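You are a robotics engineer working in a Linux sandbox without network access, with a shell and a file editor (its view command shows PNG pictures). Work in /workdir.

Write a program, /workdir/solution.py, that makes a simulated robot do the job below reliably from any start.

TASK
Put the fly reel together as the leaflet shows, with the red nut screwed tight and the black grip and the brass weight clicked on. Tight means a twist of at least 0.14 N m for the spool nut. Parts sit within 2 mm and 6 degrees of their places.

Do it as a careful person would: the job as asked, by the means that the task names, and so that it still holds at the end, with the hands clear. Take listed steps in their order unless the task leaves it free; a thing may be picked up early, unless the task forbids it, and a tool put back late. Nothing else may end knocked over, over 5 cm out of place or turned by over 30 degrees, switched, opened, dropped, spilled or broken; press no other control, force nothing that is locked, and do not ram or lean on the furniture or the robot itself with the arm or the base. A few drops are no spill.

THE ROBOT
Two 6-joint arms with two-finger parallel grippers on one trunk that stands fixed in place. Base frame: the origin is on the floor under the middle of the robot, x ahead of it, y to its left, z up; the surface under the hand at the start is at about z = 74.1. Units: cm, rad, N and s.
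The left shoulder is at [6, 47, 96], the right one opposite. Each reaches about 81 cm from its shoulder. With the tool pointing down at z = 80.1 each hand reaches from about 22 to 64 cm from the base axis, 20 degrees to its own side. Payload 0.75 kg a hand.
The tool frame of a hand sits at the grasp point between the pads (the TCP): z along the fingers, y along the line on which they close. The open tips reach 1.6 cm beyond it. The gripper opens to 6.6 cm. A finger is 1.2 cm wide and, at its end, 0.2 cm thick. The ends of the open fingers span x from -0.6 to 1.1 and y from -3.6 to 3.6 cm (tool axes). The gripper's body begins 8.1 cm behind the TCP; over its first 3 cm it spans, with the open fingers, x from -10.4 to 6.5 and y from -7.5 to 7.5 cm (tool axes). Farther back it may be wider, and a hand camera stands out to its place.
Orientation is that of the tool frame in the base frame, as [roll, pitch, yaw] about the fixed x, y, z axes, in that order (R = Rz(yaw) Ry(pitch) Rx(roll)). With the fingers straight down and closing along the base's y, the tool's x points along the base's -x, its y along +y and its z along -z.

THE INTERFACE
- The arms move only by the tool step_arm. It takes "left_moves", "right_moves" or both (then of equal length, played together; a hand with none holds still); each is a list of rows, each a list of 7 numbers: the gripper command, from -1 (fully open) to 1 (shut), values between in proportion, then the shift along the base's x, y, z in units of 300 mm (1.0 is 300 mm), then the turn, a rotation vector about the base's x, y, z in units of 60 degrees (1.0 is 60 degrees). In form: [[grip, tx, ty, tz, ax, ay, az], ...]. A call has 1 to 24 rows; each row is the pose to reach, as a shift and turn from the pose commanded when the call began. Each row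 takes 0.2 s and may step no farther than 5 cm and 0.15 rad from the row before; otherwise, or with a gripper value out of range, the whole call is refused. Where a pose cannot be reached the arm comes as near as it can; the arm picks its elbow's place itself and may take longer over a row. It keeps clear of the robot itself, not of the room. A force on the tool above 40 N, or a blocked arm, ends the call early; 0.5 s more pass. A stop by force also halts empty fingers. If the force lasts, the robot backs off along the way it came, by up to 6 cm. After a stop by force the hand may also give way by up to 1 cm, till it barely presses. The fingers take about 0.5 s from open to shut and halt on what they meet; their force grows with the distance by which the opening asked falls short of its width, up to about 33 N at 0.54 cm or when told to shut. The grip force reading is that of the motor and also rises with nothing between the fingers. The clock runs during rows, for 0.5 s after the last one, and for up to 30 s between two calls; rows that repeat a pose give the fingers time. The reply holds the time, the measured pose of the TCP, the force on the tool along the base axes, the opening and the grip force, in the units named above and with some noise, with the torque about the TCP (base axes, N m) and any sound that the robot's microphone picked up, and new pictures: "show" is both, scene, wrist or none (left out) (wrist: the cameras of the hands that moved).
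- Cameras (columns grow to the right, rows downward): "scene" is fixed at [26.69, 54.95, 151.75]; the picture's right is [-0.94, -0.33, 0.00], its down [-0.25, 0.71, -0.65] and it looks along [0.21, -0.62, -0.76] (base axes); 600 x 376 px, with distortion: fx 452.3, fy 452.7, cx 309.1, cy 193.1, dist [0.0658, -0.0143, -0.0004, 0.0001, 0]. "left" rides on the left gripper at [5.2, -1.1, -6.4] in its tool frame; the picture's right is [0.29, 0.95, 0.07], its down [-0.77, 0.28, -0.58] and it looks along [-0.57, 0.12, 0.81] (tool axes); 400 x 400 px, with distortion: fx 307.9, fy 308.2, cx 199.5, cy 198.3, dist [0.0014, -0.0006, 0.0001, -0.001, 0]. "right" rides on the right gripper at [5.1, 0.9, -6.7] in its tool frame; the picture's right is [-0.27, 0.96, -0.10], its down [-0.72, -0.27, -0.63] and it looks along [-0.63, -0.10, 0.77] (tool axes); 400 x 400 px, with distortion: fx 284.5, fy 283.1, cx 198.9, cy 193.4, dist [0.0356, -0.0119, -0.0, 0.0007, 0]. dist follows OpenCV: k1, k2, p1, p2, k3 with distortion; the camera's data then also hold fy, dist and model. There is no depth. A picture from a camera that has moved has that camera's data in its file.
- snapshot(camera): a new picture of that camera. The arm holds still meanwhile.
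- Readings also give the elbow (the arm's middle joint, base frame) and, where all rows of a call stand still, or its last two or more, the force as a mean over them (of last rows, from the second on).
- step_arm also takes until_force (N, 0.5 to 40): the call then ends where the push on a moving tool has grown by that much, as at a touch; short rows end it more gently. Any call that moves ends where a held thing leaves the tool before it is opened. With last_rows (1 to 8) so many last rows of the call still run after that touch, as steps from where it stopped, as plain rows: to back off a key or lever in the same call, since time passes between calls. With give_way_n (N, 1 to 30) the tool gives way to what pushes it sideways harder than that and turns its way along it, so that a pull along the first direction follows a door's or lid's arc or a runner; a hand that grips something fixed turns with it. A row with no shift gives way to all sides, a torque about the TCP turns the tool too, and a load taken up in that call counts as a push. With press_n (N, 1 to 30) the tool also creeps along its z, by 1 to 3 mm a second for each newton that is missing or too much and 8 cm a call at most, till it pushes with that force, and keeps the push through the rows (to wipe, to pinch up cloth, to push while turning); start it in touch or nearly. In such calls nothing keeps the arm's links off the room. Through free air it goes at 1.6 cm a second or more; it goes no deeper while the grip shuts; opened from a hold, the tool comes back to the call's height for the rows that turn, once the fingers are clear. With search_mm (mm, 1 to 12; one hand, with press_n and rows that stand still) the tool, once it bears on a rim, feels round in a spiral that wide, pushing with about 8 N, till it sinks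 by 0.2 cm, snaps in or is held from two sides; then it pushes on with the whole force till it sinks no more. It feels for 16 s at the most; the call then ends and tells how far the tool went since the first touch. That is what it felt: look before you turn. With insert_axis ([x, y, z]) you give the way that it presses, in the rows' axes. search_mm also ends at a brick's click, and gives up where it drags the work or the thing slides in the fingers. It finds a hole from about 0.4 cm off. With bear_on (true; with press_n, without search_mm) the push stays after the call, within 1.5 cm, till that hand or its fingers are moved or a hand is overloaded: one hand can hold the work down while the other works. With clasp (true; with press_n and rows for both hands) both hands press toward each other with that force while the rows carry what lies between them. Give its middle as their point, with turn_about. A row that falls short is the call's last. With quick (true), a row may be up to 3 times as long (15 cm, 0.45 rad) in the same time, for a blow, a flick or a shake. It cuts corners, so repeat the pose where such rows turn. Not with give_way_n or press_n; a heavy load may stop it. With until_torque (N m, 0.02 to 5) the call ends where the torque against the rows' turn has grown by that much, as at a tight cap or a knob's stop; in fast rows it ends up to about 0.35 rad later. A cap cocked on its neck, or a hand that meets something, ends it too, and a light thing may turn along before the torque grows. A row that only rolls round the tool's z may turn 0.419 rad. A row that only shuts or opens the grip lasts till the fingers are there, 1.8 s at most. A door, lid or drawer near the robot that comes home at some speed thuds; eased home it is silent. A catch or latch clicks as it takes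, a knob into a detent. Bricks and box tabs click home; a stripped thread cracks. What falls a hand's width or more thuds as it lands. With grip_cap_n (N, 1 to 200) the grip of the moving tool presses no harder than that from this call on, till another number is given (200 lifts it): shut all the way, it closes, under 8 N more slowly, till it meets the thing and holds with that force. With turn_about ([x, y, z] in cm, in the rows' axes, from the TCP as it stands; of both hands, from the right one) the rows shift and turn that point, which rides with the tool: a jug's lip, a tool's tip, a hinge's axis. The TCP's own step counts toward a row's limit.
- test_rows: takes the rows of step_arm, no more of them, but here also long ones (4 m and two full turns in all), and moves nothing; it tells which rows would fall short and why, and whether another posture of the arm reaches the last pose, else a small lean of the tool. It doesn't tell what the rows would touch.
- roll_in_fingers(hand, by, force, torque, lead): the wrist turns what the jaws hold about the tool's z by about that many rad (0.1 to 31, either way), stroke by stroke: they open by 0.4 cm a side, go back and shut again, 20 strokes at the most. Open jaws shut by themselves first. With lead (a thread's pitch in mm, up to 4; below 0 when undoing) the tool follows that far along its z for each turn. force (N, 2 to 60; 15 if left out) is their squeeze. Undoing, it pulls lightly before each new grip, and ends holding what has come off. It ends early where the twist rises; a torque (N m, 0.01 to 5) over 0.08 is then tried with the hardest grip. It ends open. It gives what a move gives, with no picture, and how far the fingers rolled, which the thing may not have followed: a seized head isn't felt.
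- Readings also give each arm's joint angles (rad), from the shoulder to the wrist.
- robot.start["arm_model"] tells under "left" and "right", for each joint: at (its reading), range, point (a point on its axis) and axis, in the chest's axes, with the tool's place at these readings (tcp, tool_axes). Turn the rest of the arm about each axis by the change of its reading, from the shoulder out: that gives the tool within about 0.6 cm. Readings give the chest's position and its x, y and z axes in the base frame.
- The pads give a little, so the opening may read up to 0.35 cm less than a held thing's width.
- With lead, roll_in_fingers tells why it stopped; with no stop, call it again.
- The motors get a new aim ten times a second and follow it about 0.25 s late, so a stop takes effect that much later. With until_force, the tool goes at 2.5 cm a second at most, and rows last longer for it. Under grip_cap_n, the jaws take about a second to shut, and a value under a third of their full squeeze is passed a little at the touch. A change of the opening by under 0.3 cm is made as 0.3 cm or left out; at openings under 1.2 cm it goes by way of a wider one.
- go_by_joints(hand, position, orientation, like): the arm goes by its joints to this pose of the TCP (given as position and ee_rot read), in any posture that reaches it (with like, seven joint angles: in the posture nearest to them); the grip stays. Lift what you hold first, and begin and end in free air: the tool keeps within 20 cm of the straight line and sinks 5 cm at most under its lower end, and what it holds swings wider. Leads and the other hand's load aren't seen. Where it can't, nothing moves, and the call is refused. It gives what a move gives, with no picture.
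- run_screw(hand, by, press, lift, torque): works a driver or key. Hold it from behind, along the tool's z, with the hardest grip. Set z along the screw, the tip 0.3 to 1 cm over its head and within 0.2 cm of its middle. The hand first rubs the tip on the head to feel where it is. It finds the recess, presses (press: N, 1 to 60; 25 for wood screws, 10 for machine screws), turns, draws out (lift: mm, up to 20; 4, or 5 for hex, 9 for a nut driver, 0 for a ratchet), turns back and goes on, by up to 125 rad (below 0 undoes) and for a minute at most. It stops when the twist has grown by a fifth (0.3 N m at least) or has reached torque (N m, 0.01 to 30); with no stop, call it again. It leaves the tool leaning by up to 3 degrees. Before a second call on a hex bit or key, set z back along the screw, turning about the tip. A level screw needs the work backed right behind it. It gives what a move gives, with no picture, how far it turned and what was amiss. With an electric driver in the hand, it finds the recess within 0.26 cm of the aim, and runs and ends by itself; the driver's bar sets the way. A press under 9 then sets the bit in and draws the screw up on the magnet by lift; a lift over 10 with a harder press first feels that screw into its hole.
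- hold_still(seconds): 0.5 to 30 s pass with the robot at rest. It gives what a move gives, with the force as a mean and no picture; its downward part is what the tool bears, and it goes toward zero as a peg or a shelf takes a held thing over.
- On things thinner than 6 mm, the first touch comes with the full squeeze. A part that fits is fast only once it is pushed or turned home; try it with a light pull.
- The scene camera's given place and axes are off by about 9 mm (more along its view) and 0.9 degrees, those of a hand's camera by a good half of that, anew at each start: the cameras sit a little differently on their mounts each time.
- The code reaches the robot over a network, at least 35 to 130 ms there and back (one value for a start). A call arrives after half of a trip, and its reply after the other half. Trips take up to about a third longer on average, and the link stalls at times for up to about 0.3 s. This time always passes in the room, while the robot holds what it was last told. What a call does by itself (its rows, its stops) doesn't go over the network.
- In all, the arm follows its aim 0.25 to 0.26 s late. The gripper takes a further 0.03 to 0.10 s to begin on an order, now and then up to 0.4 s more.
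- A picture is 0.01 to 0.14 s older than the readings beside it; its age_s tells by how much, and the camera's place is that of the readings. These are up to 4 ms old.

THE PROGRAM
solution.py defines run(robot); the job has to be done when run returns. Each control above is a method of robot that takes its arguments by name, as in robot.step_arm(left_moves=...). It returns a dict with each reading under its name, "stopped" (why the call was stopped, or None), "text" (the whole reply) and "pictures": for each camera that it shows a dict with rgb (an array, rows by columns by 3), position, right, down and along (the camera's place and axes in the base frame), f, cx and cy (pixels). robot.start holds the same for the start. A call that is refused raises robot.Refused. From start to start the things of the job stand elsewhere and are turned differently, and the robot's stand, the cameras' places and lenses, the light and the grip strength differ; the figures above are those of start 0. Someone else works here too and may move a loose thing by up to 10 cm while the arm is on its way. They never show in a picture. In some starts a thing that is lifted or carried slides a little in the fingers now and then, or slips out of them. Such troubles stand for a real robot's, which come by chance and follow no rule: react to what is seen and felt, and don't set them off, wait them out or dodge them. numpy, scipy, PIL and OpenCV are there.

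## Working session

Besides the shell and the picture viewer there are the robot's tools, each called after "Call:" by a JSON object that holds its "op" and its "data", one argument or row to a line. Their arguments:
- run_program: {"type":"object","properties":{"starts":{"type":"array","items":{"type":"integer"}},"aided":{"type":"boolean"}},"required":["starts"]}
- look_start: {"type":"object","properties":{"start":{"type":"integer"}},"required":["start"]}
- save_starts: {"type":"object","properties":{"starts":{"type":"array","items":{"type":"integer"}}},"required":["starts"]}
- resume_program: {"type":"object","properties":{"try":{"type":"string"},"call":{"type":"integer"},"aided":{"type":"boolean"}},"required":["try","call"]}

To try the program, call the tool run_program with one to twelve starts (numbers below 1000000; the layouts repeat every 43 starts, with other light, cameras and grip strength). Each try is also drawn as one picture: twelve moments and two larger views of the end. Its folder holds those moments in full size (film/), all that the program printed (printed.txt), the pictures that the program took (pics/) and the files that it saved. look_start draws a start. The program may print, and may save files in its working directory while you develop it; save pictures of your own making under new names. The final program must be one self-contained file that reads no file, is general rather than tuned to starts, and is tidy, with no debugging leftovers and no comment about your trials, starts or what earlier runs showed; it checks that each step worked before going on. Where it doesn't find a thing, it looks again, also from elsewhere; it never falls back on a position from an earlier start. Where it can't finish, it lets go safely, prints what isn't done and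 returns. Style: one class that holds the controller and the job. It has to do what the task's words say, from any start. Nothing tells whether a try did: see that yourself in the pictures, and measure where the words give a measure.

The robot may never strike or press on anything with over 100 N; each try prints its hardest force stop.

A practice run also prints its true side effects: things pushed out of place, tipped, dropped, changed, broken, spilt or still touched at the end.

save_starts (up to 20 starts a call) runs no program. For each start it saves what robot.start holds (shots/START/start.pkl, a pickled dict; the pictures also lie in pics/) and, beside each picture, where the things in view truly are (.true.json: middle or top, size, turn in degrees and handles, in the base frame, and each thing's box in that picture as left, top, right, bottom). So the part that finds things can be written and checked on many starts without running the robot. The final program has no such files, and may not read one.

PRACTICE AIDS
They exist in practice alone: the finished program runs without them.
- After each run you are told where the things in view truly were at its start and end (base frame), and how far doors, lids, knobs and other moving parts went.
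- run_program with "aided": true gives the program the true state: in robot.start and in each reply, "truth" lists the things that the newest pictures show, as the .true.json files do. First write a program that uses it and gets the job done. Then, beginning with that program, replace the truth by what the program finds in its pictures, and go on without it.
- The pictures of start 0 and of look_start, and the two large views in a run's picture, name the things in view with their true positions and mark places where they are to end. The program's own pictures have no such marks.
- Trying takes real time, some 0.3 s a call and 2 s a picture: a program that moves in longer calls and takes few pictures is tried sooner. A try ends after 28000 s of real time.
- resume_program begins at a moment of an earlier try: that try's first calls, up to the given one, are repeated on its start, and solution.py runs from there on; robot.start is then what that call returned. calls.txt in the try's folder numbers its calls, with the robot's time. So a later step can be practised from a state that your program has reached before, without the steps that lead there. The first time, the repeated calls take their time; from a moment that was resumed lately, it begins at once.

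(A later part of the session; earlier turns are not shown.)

View /workdir/v/a.png

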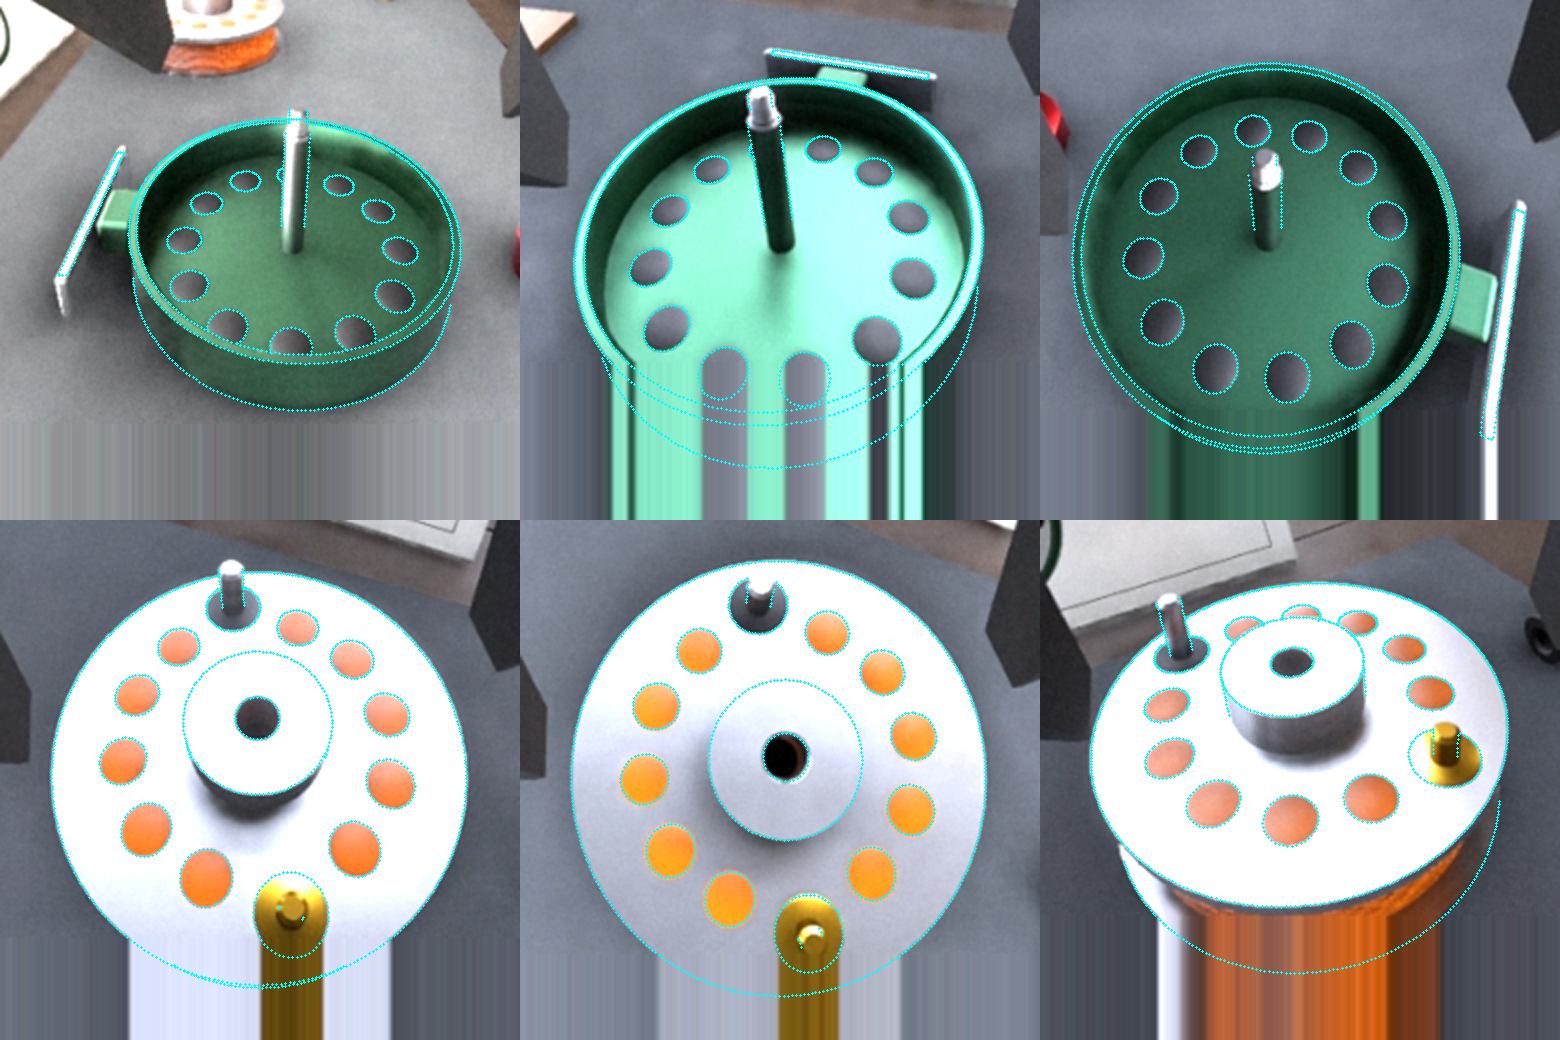

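```bash
cd /workdir && ls && for f in src/*.py; do echo "=== $f"; cat $f; done
```

```text
dev
pics
runs
shots
solution.py
src
start0
v
=== src/00_head.py
"""Puts a fly reel together with two arms, guided by the cameras on their hands (cm, rad, N)."""

import itertools

import cv2
import numpy as np
from numpy.linalg import inv, norm
from scipy.optimize import least_squares
from scipy.spatial.transform import Rotation

HANDS = ("left", "right")
DROOP = np.array([0, -1.4, 6.3, 0, 0, 0]) / 1000            # steady lag of each joint
FRICTION = np.array([2.8, 7.5, 8, 3.6, 4.5, 3.4]) / 1000    # lag against the way it last moved
STIFFNESS = np.array([43, 265, 227, 10.4, 37, 10.4]) * 100  # N cm per rad


=== src/10_geometry.py
# ---------------------------------------------------------------- poses and arm kinematics

def spin(vector):
    return Rotation.from_rotvec(np.asarray(vector, float)).as_matrix()


def spin_of(matrix):
    return Rotation.from_matrix(matrix).as_rotvec()


def about(axis, angle):
    """Rotation matrices about a coordinate axis, for one angle or an array of them."""
    angle = np.asarray(angle, float)
    i, j = (axis + 1) % 3, (axis + 2) % 3
    out = np.zeros(angle.shape + (3, 3))
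    out[..., axis, axis] = 1
    out[..., i, i] = out[..., j, j] = np.cos(angle)
    out[..., j, i] = np.sin(angle)
    out[..., i, j] = -np.sin(angle)
    return out


def pose(turn, place=(0, 0, 0)):
    turn, place = np.asarray(turn, float), np.asarray(place, float)
    out = np.zeros(np.broadcast_shapes(turn.shape[:-2], place.shape[:-1]) + (4, 4))
    out[..., :3, :3], out[..., :3, 3], out[..., 3, 3] = turn, place, 1
    return out


def shift(x=0.0, y=0.0, z=0.0):
    return pose(np.eye(3), (x, y, z))


def nudge(six):
    return pose(cv2.Rodrigues(np.array(six[3:], float))[0], six[:3])


def carry(at, points):
    return np.asarray(points, float) @ np.swapaxes(at[..., :3, :3], -1, -2) + at[..., None, :3, 3]


def point(at, x=0.0, y=0.0, z=0.0):
    return (at @ np.array([x, y, z, 1.0]))[..., :3]


def wrap(angle):
    return (angle + np.pi) % (2 * np.pi) - np.pi


def heading(vector):
    return np.arctan2(vector[..., 1], vector[..., 0])


def hand_turn(yaw, lean):
    """The tool's axes with level jaws; a positive lean puts the fingers ahead and the camera low."""
    return about(2, yaw) @ about(1, np.pi - np.asarray(lean, float))


def read_arm(start, hand):
    """Shoulder and link sizes from the robot's own description of the arm."""
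    model = start["arm_model"][hand]
    joints = np.array(model["point"])
    upper = joints[3] - joints[1]
    ahead = np.cross(model["axis"][1], (0, 0, 1))
    return {"shoulder": joints[1] + start["chest position"], "upper": norm(upper),
            "crook": np.arctan2(upper @ ahead, upper[2]) - model["at"][1],
            "fore": norm(joints[5] - joints[3]), "hand": norm(model["tcp"] - joints[5]),
            "range": np.array(model["range"])[[0, 1, 3, 4, 5, 6]]}


def tool_pose(arm, q):
    q = np.moveaxis(np.asarray(q, float), -1, 0)
    waist = about(2, q[0])
    fore = waist @ about(1, q[1] + q[2])
    tool = fore @ about(2, q[3]) @ about(1, q[4]) @ about(2, q[5])
    upper = waist @ about(1, q[1] + arm["crook"])
    reach = arm["upper"] * upper[..., 2] + arm["fore"] * fore[..., 2] + arm["hand"] * tool[..., 2]
    return pose(tool, arm["shoulder"] + reach)


def joint_angles(arm, tool):
    """Joint angles for tool poses, with the elbow up and the wrist bent down; NaN beyond reach."""
    wrist = tool[..., :3, 3] - arm["hand"] * tool[..., :3, 2] - arm["shoulder"]
    upper, fore, span = arm["upper"], arm["fore"], norm(wrist, axis=-1)
    with np.errstate(invalid="ignore"):
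        elbow = np.arccos((span ** 2 - upper ** 2 - fore ** 2) / (2 * upper * fore))
    rise = np.arctan2(fore * np.sin(elbow), upper + fore * np.cos(elbow))
    q = [heading(wrist), np.arccos(wrist[..., 2] / span) - rise - arm["crook"], elbow + arm["crook"]]
    rest = np.swapaxes(about(2, q[0]) @ about(1, q[1] + q[2]), -1, -2) @ tool[..., :3, :3]
    q += [heading(rest[..., 2]), np.arccos(np.clip(rest[..., 2, 2], -1, 1)),
          np.arctan2(rest[..., 2, 1], -rest[..., 2, 0])]
    return np.stack(q, -1)


def leeway(arm, q):
    """How far the joints are from their ends, from a stretched elbow and from a straight wrist."""
    low = np.maximum(arm["range"][:, 0], (-9, -9, arm["crook"] + 0.3, -9, 0.2, -9))
    room = np.minimum(q - low, arm["range"][:, 1] - q) - (0.1, 0.03, 0, 0.1, 0, 0.08)
    return np.nan_to_num(room.min(-1), nan=-1.0)


def levers(arm, q):
    """The share of the hand's weight that each joint bears, on a scale of about one."""
    q = np.moveaxis(np.asarray(q, float), -1, 0)
    slope = q[1] + q[2]
    ahead = np.sin(slope) * np.cos(q[4]) + np.cos(slope) * np.cos(q[3]) * np.sin(q[4])
    elbow = arm["fore"] * np.sin(slope) + 0.5 * arm["hand"] * ahead
    shoulder = elbow + arm["upper"] * np.sin(q[1] + arm["crook"])
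    roll = -np.sin(slope) * np.sin(q[3]) * np.sin(q[4])
    bend = np.cos(slope) * np.sin(q[4]) + np.sin(slope) * np.cos(q[3]) * np.cos(q[4])
    return np.stack([0 * roll, shoulder / 50, elbow / 30, roll, bend, 0 * roll], -1)


def misreading(arm, q, errors):
    """True minus read joint angles: a zero error and a give under the arm's weight."""
    return errors[:6] + errors[6:12] * levers(arm, q)


def trailing(arm, q, way):
    """Read minus commanded joint angles after a move that ended in the given directions."""
    load = levers(arm, q)[..., 1:2] * (0, 1, 0, 0, 0, 0)
    return DROOP + 0.0267 * load - way * (FRICTION + 0.0138 * load)


=== src/20_vision.py
# ---------------------------------------------------------------- outlines in pictures

def project(shot, points):
    """Pixels of points given in the camera's axes."""
    depth = np.maximum(points[..., 2], 0.3)
    x, y = np.clip(points[..., 0] / depth, -1.3, 1.3), np.clip(points[..., 1] / depth, -1.3, 1.3)
    k1, k2, p1, p2, k3 = shot["dist"]
    r = x * x + y * y
    gain = 1 + r * (k1 + r * (k2 + r * k3))
    return np.stack([shot["f"] * (x * gain + 2 * p1 * x * y + p2 * (r + 2 * x * x)) + shot["cx"],
                     shot["fy"] * (y * gain + p1 * (r + 2 * y * y) + 2 * p2 * x * y) + shot["cy"]], -1)


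def sight_lines(shot, pixels):
    lens = np.array([[shot["f"], 0, shot["cx"]], [0, shot["fy"], shot["cy"]], [0, 0, 1.0]])
    flat = cv2.undistortPoints(np.asarray(pixels, float).reshape(-1, 1, 2), lens, np.array(shot["dist"], float))
    return np.c_[flat[:, 0], np.ones(len(flat))]


def at_pixels(image, pixels):
    whole = np.clip(np.rint(pixels).astype(int), 0, (image.shape[1] - 1, image.shape[0] - 1))
    return image[whole[..., 1], whole[..., 0]]


def edge_field(image, blur, floor):
    """Edge direction as a doubled angle, with a strength that levels off at one."""
    smooth = cv2.GaussianBlur(image, (0, 0), blur)
    slope = cv2.Sobel(smooth, -1, 1, 0) + 1j * cv2.Sobel(smooth, -1, 0, 1)
    field = (slope ** 2).sum(2) / (8 * (smooth.mean(2) + 60) / 160) ** 2
    return (field / (np.abs(field) + floor ** 2)).astype(np.complex64)


def blocked(points, eye, tubes):
    """Whether the line from each point to the eye passes through one of the tubes."""
    out = np.zeros(len(points), bool)
    way = eye - points
    climb = np.where(np.abs(way[:, 2]) < 1e-6, 1e-6, way[:, 2])
    for x, y, inner, outer, foot, top in tubes:
        ends = np.sort([(foot + 0.02 - points[:, 2]) / climb, (top - 0.02 - points[:, 2]) / climb], axis=0)
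        first, last = np.clip(ends, 0, 1)
        start = points[:, :2] - (x, y)
        closest = -(start * way[:, :2]).sum(1) / ((way[:, :2] ** 2).sum(1) + 1e-9)
        near, *far = (norm(start + way[:, :2] * t[:, None], axis=1)
                      for t in (np.clip(closest, first, last), first, last))
        out |= (last > first) & (near < outer - 0.01) & (np.maximum(*far) > inner + 0.01)
    return out


def outline(shape, eye, step):
    """Points and tangents of the edges that show from the eye, all in the part's own axes."""
    points, tangents, lines = [], [], list(shape.get("lines", ()))

    def ring(x, y, radius, z, slopes=None):
        axes = about(2, np.linspace(0, 2 * np.pi, max(10, int(2 * np.pi * radius / step)), endpoint=False))
        if slopes:
            ahead = axes[..., 0] @ (eye - (x, y, z)) - radius
            below, above = (rise * ahead - run * (eye[2] - z) for run, rise in slopes)
            axes = axes[below * above < 0]
        points.append((x, y, z) + radius * axes[..., 0])
        tangents.append(axes[..., 1])

    for x, y, radius, z in shape.get("rings", ()):
        ring(x, y, radius, z)
    for x, y, *profile in shape.get("flanks", ()):
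        away, slopes = eye[:2] - (x, y), np.diff(profile, axis=0).tolist()
        for i, (run, rise) in enumerate(slopes):
            radius, z = profile[i]
            if i:
                ring(x, y, radius, z, slopes[i - 1:i + 1])
            grazing = (radius + run / rise * (eye[2] - z)) / (norm(away) + 1e-6)
            for angle in heading(away) + np.arccos([grazing] * 2) * (-1, 1) if abs(grazing) < 1 else ():
                lines.append([(x + r * np.cos(angle), y + r * np.sin(angle), z) for r, z in profile[i:i + 2]])
    for start, end in np.array(lines, float):
        count = int(norm(np.cross(end - start, eye - start)) / norm(eye - start) / step) + 1
        points.append(start + np.outer(np.arange(count) + 0.5, end - start) / count)
        tangents.append(np.tile((end - start) / norm(end - start), (count, 1)))
    points, tangents = np.vstack(points), np.vstack(tangents)
    shown = ~blocked(points, eye, shape.get("solid", ()))
    return points[shown], tangents[shown]


def trace(shot, shape, place, spacing=2.5):
    """The outline of a part at a pose in the camera's axes: points, pixels, normals, share in view."""
    points, tangents = outline(shape, inv(place)[:3, 3], spacing * norm(place[:3, 3]) / shot["f"])
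    pixels = project(shot, carry(place, points))
    along = project(shot, carry(place, points + 0.01 * tangents)) - pixels
    normals = along[:, ::-1] * (1, -1) / (norm(along, axis=1)[:, None] + 1e-9)
    clear = at_pixels(shot["clear"], pixels)
    return points[clear], pixels[clear], normals[clear], clear.sum() / max(len(clear), 1)


def agreement(shot, pixels, normals):
    """How well the picture's edges run along an outline, from 0 for not at all to 1."""
    along = (at_pixels(shot["field"], pixels) * (normals[..., 0] - 1j * normals[..., 1]) ** 2).real
    return along.sum(-1) / (along.shape[-1] + 2)


def nearest_edges(shot, pixels, normals, reach):
    """For each pixel the best colour edge across it, and how distinct that is, from 0 to 1."""
    steps = np.arange(-reach - 1, reach + 1.01, 0.5)
    spots = (pixels[:, None] + normals[:, None] * steps[:, None]).astype(np.float32)
    along = (normals[:, None, ::-1] * (1, -1)).astype(np.float32)
    colours = sum(cv2.remap(shot["image"], spots + side * along, None, cv2.INTER_CUBIC,
                            borderMode=cv2.BORDER_REPLICATE) for side in (-1, 0, 1)) / 3
    slope = norm(colours[:, 2:] - colours[:, :-2], axis=2)
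    before, peak, after = slope[:, :-2], slope[:, 1:-1], slope[:, 2:]
    distinct = (peak >= np.maximum(before, after)) * peak ** 2 / (peak ** 2 + (3 * shot["grain"]) ** 2)
    merit = distinct * peak ** 0.4 / (1 + (steps[2:-2] / reach) ** 2)
    best = (np.arange(len(pixels)), merit.argmax(1))
    bend = np.minimum(before[best] - 2 * peak[best] + after[best], -1e-6)
    offset = steps[2:-2][best[1]] + 0.25 * (before[best] - after[best]) / bend
    return pixels + normals * offset[:, None], distinct[best]


def refine(shape, place, views, doubt, reaches=(5, 3, 2, 1.5)):
    """Fit a pose to the edges in (shot, camera pose) views; doubt is its prior spread in own axes."""
    moved, prior = np.zeros(6), np.diag(1 / np.square(doubt))
    for reach in reaches:
        matches, trust = [], []
        for shot, camera in views:
            points, pixels, normals, _ = trace(shot, shape, inv(camera) @ place @ nudge(moved))
            if len(points):
                edges, distinct = nearest_edges(shot, pixels, normals, reach)
                matches.append((shot, inv(camera) @ place, points, edges, normals))
                trust += list(0.3 * distinct ** 2)
        for _ in range(4 if matches else 0):
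            trials = np.array([nudge(moved + step) for step in 1e-4 * np.eye(7, 6)])
            misses = np.hstack([((project(shot, carry(seen @ trials, points)) - edges) * normals).sum(-1)
                                for shot, seen, points, edges, normals in matches])
            slopes = (misses[:6] - misses[6]) / 1e-4
            weighted = trust * slopes / (1 + (misses[6] / (0.35 * reach)) ** 2)
            moved -= np.linalg.solve(weighted @ slopes.T + prior, weighted @ misses[6] + prior @ moved)
    return place @ nudge(moved)


def slide(shot, camera, shape, place, offsets):
    """Agreement of a part's outline with a picture for each of some small shifts of the part."""
    points, pixels, normals, _ = trace(shot, shape, inv(camera) @ place)
    few = slice(None, None, len(points) // 100 + 1)
    middle = carry(place, points).mean(0) if len(points) else place[:3, 3]
    moves = project(shot, carry(inv(camera), middle + offsets)) - project(shot, point(inv(camera), *middle))
    return agreement(shot, pixels[few] + moves[:, None], normals[few])


def grid(*axes):
    return np.stack(np.meshgrid(*axes, indexing="ij"), -1).reshape(-1, len(axes)).astype(float)


def spread(reach, step):
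    return np.linspace(-reach, reach, 2 * int(np.ceil(reach / step)) + 1)
```

```bash
cd /workdir && for f in dev/m.py dev/e6h.py dev/fing.py dev/b1.py dev/b2.py dev/mont.py dev/res.py; do echo "=== $f"; cat $f; done; ls dev runs
```

```text
=== dev/m.py
import pickle
np.set_printoptions(precision=2,suppress=True,linewidth=200)
def read_tool(reply, hand):
    return pose(Rotation.from_euler("xyz", reply[hand + "_ee_rot"]).as_matrix(), reply[hand + "_position"])
def between(start, end, share):
    share = np.asarray(share, float)[..., None]
    turn = spin(share * spin_of(end[:3, :3] @ start[:3, :3].T)) @ start[:3, :3]
    return pose(turn, start[:3, 3] + share * (end - start)[:3, 3])
def yielding(arm, q):
    """How far each joint's aim has to lie beyond it for each newton that the tool pushes down."""
    sink = tool_pose(arm, q)[2, 3] - tool_pose(arm, q + 1e-4 * np.eye(6))[:, 2, 3]
    return sink / 1e-4 / STIFFNESS
def extra(o): return [l for l in o['text'].split('\n') if not l.startswith(('left_','right_','chest','time_s','left joints','right joints','stops so far'))]
class M:
    def __init__(s,robot,E):
        s.robot=robot;s.reply=robot.start;s.log=[s.reply];s.errors=E
        S=robot.start
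        s.arm={h:{'shoulder':np.array([6,47*sg,96.]),'upper':30.587,'crook':.196,'fore':30.,'hand':19.97,'range':np.array([[-3.054,3.054],[-1.815,1.222],[.035,3.107],[-3.054,3.054],[-1.833,2.199],[-3.054,3.054]])} for h,sg in zip(HANDS,(1,-1))}
        s.aim={h:read_tool(S,h) for h in HANDS};s.jaws={h:(-1 if S[h+'_gripper_force']<5 else 1) for h in HANDS};s.tag='';s.T={};s.take(S,'left')
    def take(s,o,h):
        o['hand']=h;o['tag']=s.tag;o['cmd']=s.aim[h].copy();s.reply=o;s.log.append(o)
        for t in o.get('truth') or []:s.T[t['name']]=t
        if extra(o):print(len(s.log)-1,s.tag,extra(o))
        return o
    def read(s,h): return joint_angles(s.arm[h],read_tool(s.reply,h))
    def joints(s,h): q=s.read(h);return q+misreading(s.arm[h],q,s.errors[h])
    def tool(s,h): return tool_pose(s.arm[h],s.joints(h))
    def sync(s,h):
        q=s.read(h);T=tool_pose(s.arm[h],q-trailing(s.arm[h],q,0));s.aim[h]=T
        s.take(s.robot.go_by_joints(hand=h,position=T[:3,3].tolist(),orientation=Rotation.from_matrix(T[:3,:3]).as_euler('xyz').tolist(),like=list(s.reply[h+'_joint angles'])),h)
    def send(s,h,aims,**k):
        out=[];P=s.aim[h]
        for G in aims:
            m=int(max(norm(G[:3,3]-P[:3,3])/4.5,norm(spin_of(G[:3,:3]@P[:3,:3].T))/.145))+1
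            out+=list(between(P,G,np.arange(1,m+1)/m));P=G
        while out:
            now,out=out[:24],out[24:];C=s.aim[h]
            rows=[[s.jaws[h],*((T[:3,3]-C[:3,3])/30),*(spin_of(T[:3,:3]@C[:3,:3].T)/(np.pi/3))] for T in now]
            o=s.robot.step_arm(**{h+'_moves':rows},**({} if out else k));s.aim[h]=now[-1]
            if o['stopped'] or 'out of reach' in o['text']: s.aim[h]=read_tool(o,h);out=[]
            s.take(o,h)
        return o
    def follow(s,h,path,push=0,hold=0,**k):
        a=s.arm[h];path=np.array(path);assert np.isfinite(path).all()
        read=path-misreading(a,path,s.errors[h]);way=np.clip(np.diff(np.vstack([s.read(h),read]),axis=0)/.002,-1,1)
        if push: way=way+0;y=yielding(a,read[-1]);way[:,1:3]=np.sign(y[1:3])*[1,0]
        aims=list(tool_pose(a,read-trailing(a,read,way)+push*yielding(a,read[-1])))
        return s.send(h,aims+aims[-1:]*hold,**k)
    def mv(s,h,T,v=2.5,**k):
        C=s.tool(h);n=int(max(norm(T[:3,3]-C[:3,3])/v,norm(spin_of(T[:3,:3]@C[:3,:3].T))/.11))+1
        return s.follow(h,np.linspace(s.joints(h),joint_angles(s.arm[h],T),n+1)[1:],**k)
    def line(s,h,T,v=.7,**k):
        C=s.tool(h);n=int(norm(T[:3,3]-C[:3,3])/v)+1
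        return s.follow(h,joint_angles(s.arm[h],between(C,T,np.arange(1,n+1)/n)),**k)
    def grip(s,h,w,**k):
        s.jaws[h]=float(np.clip(1-2*w/6.6,-1,1));return s.send(h,[s.aim[h]]*2,**k)
=== dev/e6h.py
E5={'left': np.array([0.01711, -0.03354, 0.0135, -0.06885, -0.004, 0.02876, -0.0, 0.00764, 0.00067, -0.00093, -0.0283, 0.0]), 'right': np.array([-0.01285, -0.00781, 0.01641, 0.03067, -0.01985, -0.01553, 0.0, 0.00382, -0.0009, -0.00126, 0.00223, 0.0])}
def run(robot):
    b=M(robot,E5);T=b.T;rad=np.radians
    foot=lambda n:np.r_[T[n]['centre'][:2],T[n]['foot_top_z'][0]]
    def st(n): t=T[n];return f"{n} {t['centre'][:2]} z{t['foot_top_z']} yaw {t['yaw']} tilt {t['tilt']}"
    def spindle():
        a=rad(T['reel frame']['yaw']);return foot('reel frame')-.75*np.array([-np.sin(a),np.cos(a),0])
    def pick(h,n,R,dz,w,p=None,x=.28):
        b.tag='pick '+n;p=foot(n) if p is None else p
        G=pose(R,p+[0,0,dz])@shift(-x,0,-1.3)
        b.grip(h,w);b.mv(h,shift(z=11)@G);b.line(h,shift(z=3)@G,v=2,show='wrist');b.line(h,G,show='wrist')
        o=b.grip(h,0,show='wrist');print(n,'width',o[h+'_grip_width'],o[h+'_gripper_force'],st(n))
        b.tag='held '+n;b.line(h,shift(z=10)@G,v=1.5,show='wrist')
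    def put(h,n,R,tip,depths,wig=.12):
        b.tag='put '+n
        d=R@b.tool(h)[:3,:3].T@(b.tool(h)[:3,3]-foot(n))
        b.mv(h,pose(R,tip+d+[0,0,3]));b.line(h,pose(R,tip+d+[0,0,.6]),show='wrist')
        d=b.tool(h)[:3,3]-foot(n);G=pose(R,tip+d)
        for z in -np.array(depths):
          for k in range(4):
            z0=b.tool(h)[2,3]-G[2,3];zz=max(z,z0-.5) if k else z
            if k==0:o=b.line(h,shift(z=z)@G,v=.2,show='wrist')
            else:
                t=np.arange(1,21);r=wig*k*np.minimum(1,np.minimum(t/6,(20-t)/4))
                o=b.follow(h,joint_angles(b.arm[h],pose(R,G[:3,3]+np.c_[r*np.cos(t),r*np.sin(t),z0+(zz-z0)*(.5+t/40)])),show='wrist')
            e=b.tool(h)[:3,3]-G[:3,3]-[0,0,zz]
            print('  %.2f'%zz,k,e,'part-tip',foot(n)-tip,'tilt',T[n]['tilt'],T['reel frame']['centre'][:2],o[h+'_contact_force'])
            if e[2]<.22:break
          else:break
        return G
    def leave(h,n,w):
        b.tag='leave '+n;b.line(h,b.tool(h));b.grip(h,w,show='wrist');b.line(h,shift(z=7)@b.tool(h),v=1.5,show='wrist');print('LEFT',st(n),st('reel frame'))
    def press(h,n,fs):
        b.tag='press '+n;G=b.tool(h)
        for f in fs:
            G[2,3]=b.tool(h)[2,3]
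            o=b.follow(h,[joint_angles(b.arm[h],G)],push=f,hold=1,show='wrist');print('  push',f,b.tool(h)[:3,3],o[h+'_contact_force'],st(n),T['line spool']['tilt'],T['line spool']['yaw'])
=== dev/fing.py
from g0 import *
FP=np.array([-.21,.78,.02,1.67,-1.9,.5,1.34,1.35,.2])
def lines(P,w):
    x0,x1,y0,z0,xB,yB,xC,yC,yt=P;o=[]
    for sg in(-1,1):
        f=lambda x,y,z:(x,sg*(w/2+y),z)
        for a,b,n,l,h in((f(x0,y0,z0),f(x1,y0,z0),12,.12,.8),(f(x0,y0,z0),f(xB,yB,-3),25,.04,1),(f(x1,yt,z0),f(xC,yC,-1),25,.04,1)):
            a,b=np.array(a),np.array(b);t=np.linspace(l,h,n)[:,None];o.append(np.c_[a+t*(b-a),0*t+(b-a)])
    o=np.vstack(o);return o[:,:3],o[:,3:]
def mk(o):
    s=dict(pic(o));s['image']=cv2.GaussianBlur(s['rgb'].astype(np.float32),(0,0),.6);s['w']=o[o['hand']+'_grip_width'];s['field']=edge_field(s['image'],2,2);s['clear']=np.ones((400,400),bool);return s
def uvn(s,C,P):
    X,T=lines(P,s['w']);uv=project(s,carry(inv(C),X));t=project(s,carry(inv(C),X+.001*T))-uv;return uv,t[...,::-1]*(1,-1)/norm(t,axis=-1)[...,None]
def obs(s,C,P,r):
    uv,n=uvn(s,C,P);e,ok=nearest_edges(s,uv,n,r);ok&=(uv>3).all(1)&(uv<396).all(1);return e,n,ok
def fitmount(C,S,P=FP,R=1.3):
    g=np.arange(-R,R+.01,.1);D=np.array(list(itertools.product(g,g,g)));Cs=pose(np.eye(3),D)@C;sc=0
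    for s in S:
        uv,n=uvn(s,Cs,P);sc=sc+(at_pixels(s['field'],uv)*(n[...,0]-1j*n[...,1])**2).real.mean(1)
    C=Cs[sc.argmax()];x=np.zeros(6)
    for r in(5,3,2):
        O=[obs(s,C@nudge(x),P,r) for s in S]
        f=least_squares(lambda x:np.concatenate([((uvn(s,C@nudge(x),P)[0]-e)*n).sum(1)[ok] for s,(e,n,ok) in zip(S,O)]+[x[3:]/.008]*10),x,loss='cauchy',f_scale=r/4);x=f.x
    return C@nudge(x),np.median(abs(f.fun))
if __name__=='__main__':
    L=pickle.load(open('/workdir/runs/011_start5/log.pkl','rb'));E,W,PAR=pickle.load(open('/tmp/a7.pkl','rb'))
    from a7 import SH,fit,coarse
    for h,I in(('left',(18,24,27,47,50,69,72,82)),('right',(7,10,87,90,103,106))):
        C0=inv(meas(L[0],h))@campose(L[0]['pictures'][h]);C,r=fitmount(C0,[mk(L[i]) for i in I if L[i]['pictures']])
        print(h,C0[:3,3],'a7',(C0@nudge(E[h][12:]))[:3,3],'fingers',C[:3,3],np.degrees(spin_of(C0[:3,:3].T@C[:3,:3])),r)
        if h=='left':
            for i,n in((27,'cork washer'),(41,'cork washer'),(50,'click gear')):
                s=mk(L[i]);sc,T=max((coarse(s,SH[n](),inv(C)@pose(hand_turn(0,.35).T,(0,0,z))) for z in np.arange(0,2,.1)),key=lambda a:a[0]);print(n,sc,(C@T)[:3,3],(C@fit(s,SH[n](),T))[:3,3])
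            CL=C
    # hand outline
    o=L[18];s=pic(o);A={h:read_arm(L[0],h) for h in E};tp=lambda h,o:(lambda q:tool_pose(A[h],q+misreading(A[h],q,E[h])))(joint_angles(A[h],meas(o,h)))
    ims=[]
    for i,ax in((18,0),(20,1)):
        o=L[i];g=np.mgrid[-30:4:.04,-16:12:.04];P=np.zeros(g.shape[1:]+(3,));P[...,ax]=g[1];P[...,2]=g[0]
        uv=project(s,carry(inv(tp('left',o)@CL)@tp('right',o),P.reshape(-1,3))).reshape(g.shape[1:]+(2,)).astype(np.float32)
        im=np.clip(cv2.remap(pic(o)['rgb'],uv,None,cv2.INTER_CUBIC)*1.8,0,255).astype(np.uint8);im[::50,::3]=255;im[::3,::50]=255;im[750]=(255,0,0);im[:,400]=(255,0,0);ims.append(im)
    save('a.png',mont(ims,2))
=== dev/b1.py
from g0 import *
from scipy.spatial import cKDTree
L=pickle.load(open('/workdir/runs/009_start5/log.pkl','rb'));S=L[0];H=('left','right')
E,W,PAR=pickle.load(open('/tmp/a7.pkl','rb'))
ARM={h:read_arm(S,h) for h in H};CAM={h:inv(meas(S,h))@campose(S['pictures'][h]) for h in H}
def mkshot(o):
    h=o['hand'];s=dict(pic(o));s['image']=cv2.GaussianBlur(s['rgb'].astype(np.float32),(0,0),.6);s['h']=h
    s['q']=joint_angles(ARM[h],meas(o,h));s['clear']=np.ones((400,400),bool);s['field']=edge_field(s['image'],1.5,3);s['grain']=np.median(norm(s['image'][1:]-s['image'][:-1],axis=2));return s
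def cam(s): e=E[s['h']];a=ARM[s['h']];return tool_pose(a,s['q']+misreading(a,s['q'],e))@CAM[s['h']]@nudge(e[12:])
def views(n): return [(s,cam(s)) for s in(mkshot(o) for o in L[1:] if o['tag']==n)]
def draw(V,sh,T,k=4,r=90):
    ims=[]
    for s,C in V:
        uv=trace(s,sh,inv(C)@T,1.5)[1];u=np.round((uv.min(0)+uv.max(0))/2)-.5;im=cv2.resize(np.clip(cv2.getRectSubPix(s['rgb'],(r,r),tuple(u))*1.3,0,255).astype(np.uint8),None,fx=k,fy=k,interpolation=cv2.INTER_CUBIC)
        for p in (uv-u+r/2)*k-.5:cv2.circle(im,tuple(np.round(p).astype(int)),1,(0,255,255),-1)
        ims.append(im[::-1,::-1])
    return ims
def dims(f,T,V):
    x=np.array(f.__defaults__,float)
    for r in(4,3,2,2):
        Ed=[]
        for s,C in V:
            _,uv,n,_=trace(s,f(*x),inv(C)@T,1.5);e,ok=nearest_edges(s,uv,n,r);Ed.append(e[ok>.7])
        def res(y):
            o=[]
            for k,((s,C),e) in enumerate(zip(V,Ed)):
                _,uv,n,_=trace(s,f(*y[:len(x)]),inv(C)@T@nudge([*y[len(x):len(x)+5],0]),.7);uv=uv+y[len(x)+5:].reshape(-1,2)[k];i=cKDTree(uv).query(e)[1];o.append(abs(((uv[i]-e)*n[i]).sum(1)))
            return np.concatenate(o+[y[len(x)+5:]*.3,(y[:len(x)]-x)*3])
        y=least_squares(res,np.r_[x,np.zeros(5+2*len(V))],loss='cauchy',f_scale=r/4,max_nfev=25,bounds=(np.r_[x-.15,[-.3]*5,[-4]*2*len(V)],np.r_[x+.15,[.3]*5,[4]*2*len(V)])).x
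        for (s,C),d in zip(V,y[len(x)+5:].reshape(-1,2)):s['cx']+=d[0];s['cy']+=d[1]
        T=T@nudge([*y[len(x):len(x)+5],0]);x=y[:len(x)]
    print(dict(zip(f.__code__.co_varnames,x.round(3).tolist())),T[:3,3],T[:3,2]);return f(*x),T
if __name__=='__main__':
    g=lambda r=.7,z1=1.95,R=.9,z2=2.45,r3=.76,H=2.7:dict(rings=[(0,0,r,0),(0,0,r3,H)],flanks=[(0,0,(r,0),(r,z1),(R,z2),(r3,H))],solid=[(0,0,0,r,0,H),(0,0,0,R-.03,z2-.1,z2+.1),(0,0,0,r3,z2,H)])
    V=views('crank grip');best=[]
    for a in np.arange(0,6.28,.2):
        T=pose(about(2,a)@about(1,1.5),[41,-33.7,75.4])@shift(z=-1.35);D=grid(spread(.6,.07),spread(.6,.07),spread(.3,.15));T=shift(*D[sum(slide(s,C,g(),T,D) for s,C in V).argmax()])@T;T=refine(g(),T,V,[.3]*3+[.3,.02,.01]);best.append((np.mean([agreement(s,*trace(s,g(),inv(C)@T)[1:3]) for s,C in V]),T))
    print(np.array([b[0] for b in best]),V[0][0]['grain']);T=max(best,key=lambda b:b[0])[1];ims=draw(V,*dims(g,T,V),3,110)[:5]
    n=lambda R=1.33,z1=1.1,r2=1.1,H=1.4:dict(rings=[(0,0,R,0)],flanks=[(0,0,(R,0),(R,z1),(r2,H))],solid=[(0,0,0,R,0,z1)])
    V=views('spool nut');ims+=draw(V,*dims(n,W['spool nut'],V),3,110)[:5]
    n=lambda R=.68,z1=1.1,r2=.62,H=1.2:dict(rings=[(0,0,R,0),(0,0,r2,H)],flanks=[(0,0,(R,0),(R,z1))],solid=[(0,0,0,R,0,z1)])
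    V=views('counterweight');ims+=draw(V,*dims(n,W['counterweight'],V),5,66)[:5]
    save('a.png',mont(ims[:5],5))
=== dev/b2.py
from b1 import *
ring=lambda R,r,z,A:[(R*np.cos(a),R*np.sin(a),r,z) for a in np.radians(A)]
def fr(fw=2.9,y0=6.5,y1=6.8,fh=1.55,zs=4.85,fl=.2):return dict(rings=ring(3.7,.585,fl,range(0,360,30))+[(0,0,5.3,1.8),(0,0,5.07,1.8),(0,0,5.3,0)],flanks=[(0,0,(.39,1),(.39,zs)),(0,0,(.27,5.1),(.27,5.7))],
  lines=[((-fw,y,fh),(fw,y,fh)) for y in(y0,y1)]+[((x,y0,fh),(x,y1,fh)) for x in(-fw,fw)],solid=[(0,0,5.07,5.3,0,1.8),(0,0,0,5.3,0,fl),(0,0,0,.385,0,5)])
def indiv(sh,T,V):
    return [(s,T@inv(refine(sh,T,[(s,C)],[.5]*3+[.05]*3,(8,5,3,2,1.5)))@C) for s,C in V]
V=views('reel frame');T=W['reel frame'];V=indiv(fr(),T,V);ims=draw(V,fr(),T,2,260);ims=[ims[i] for i in(0,-3,-1)]
def sp(z=2.3,zh=3.45):return dict(rings=ring(3.1,.53,z,[30,60,90,120,150,210,240,270,300,330])+[(0,0,4.7,z),(0,0,4.7,0),(0,0,1.6,zh),(0,0,.48,zh),(3.6,0,.72,z),(-3.6,0,.73,z)],flanks=[(3.6,0,(.29,z),(.29,4.1)),(-3.6,0,(.24,z),(.24,3.05)),(0,0,(1.6,z),(1.6,zh))],solid=[(0,0,0,4.7,z-.25,z),(0,0,0,4.7,0,.25),(0,0,0,4.1,0,z),(0,0,0,1.6,z,zh),(3.6,0,0,.29,z,4.2),(-3.6,0,0,.24,z,3.1)])
V=views('line spool');T=W['line spool'];V=indiv(sp(),T,V);ims+=draw(V,sp(),T,2,260)[:3]
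save('a.png',mont(ims,3))
=== dev/mont.py
import pickle,sys,numpy as np,cv2
def load(s): return pickle.load(open(f'/workdir/shots/{s}/start.pkl','rb'))
def mont(ims,cols):
    h=max(i.shape[0] for i in ims);w=max(i.shape[1] for i in ims)
    rows=(len(ims)+cols-1)//cols
    o=np.zeros((rows*h,cols*w,3),np.uint8)
    for k,i in enumerate(ims):
        o[k//cols*h:k//cols*h+i.shape[0],k%cols*w:k%cols*w+i.shape[1]]=i
    return o
def save(n,im): cv2.imwrite('/workdir/v/'+n,im[...,::-1])
if __name__=='__main__':
    save('sc_a.png',mont([load(s)['pictures']['scene']['rgb'] for s in range(0,12)],3))
    save('l_a.png',mont([load(s)['pictures'][c]['rgb'] for s in range(0,10) for c in ('right','left')],4))
def up(a,k=2): return cv2.resize(a[::-1,::-1].copy(),None,fx=k,fy=k,interpolation=cv2.INTER_CUBIC)
def pic(o): return list(o['pictures'].values())[0]
def lab(im,t):
    im=np.ascontiguousarray(im).copy();cv2.putText(im,str(t),(3,14),0,.45,(255,255,0),1,cv2.LINE_AA);return im
=== dev/res.py
    def resume(name,N):
        L=pickle.load(open(f'/workdir/runs/{name}/log.pkl','rb'))
        for o in L[:N+1]:
            b.aim[o['hand']]=o['cmd']
            for t in o.get('truth') or []:T[t['name']]=t
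        import json,glob
        for f in glob.glob('/workdir/shots/5/pics/*.true.json'):
            d=json.load(open(f))
            for t in (d if isinstance(d,list) else d['things']):T.setdefault(t['name'],t)
        print(L[N]['time_s'],robot.start['time_s'])
dev:
a2.py
a3.py
a4.py
a5.py
a6.py
a7.py
a8.py
a9.py
b1.py
b2.py
e2.py
e3.py
e4.py
e5.py
e6.py
e6h.py
e7.py
fing.py
g0.py
k.py
m.py
mont.py
res.py
show.py
vis0.py

runs:
002_start1
004_start4
005_start1
005_start4
006_start4
007_start2
007_start3
007_start6
007_start7
008_start5
009_start5
010_start5
011_start5
012_start5
013_start5
014_start5
015_start5
016_start5
017_start5
```

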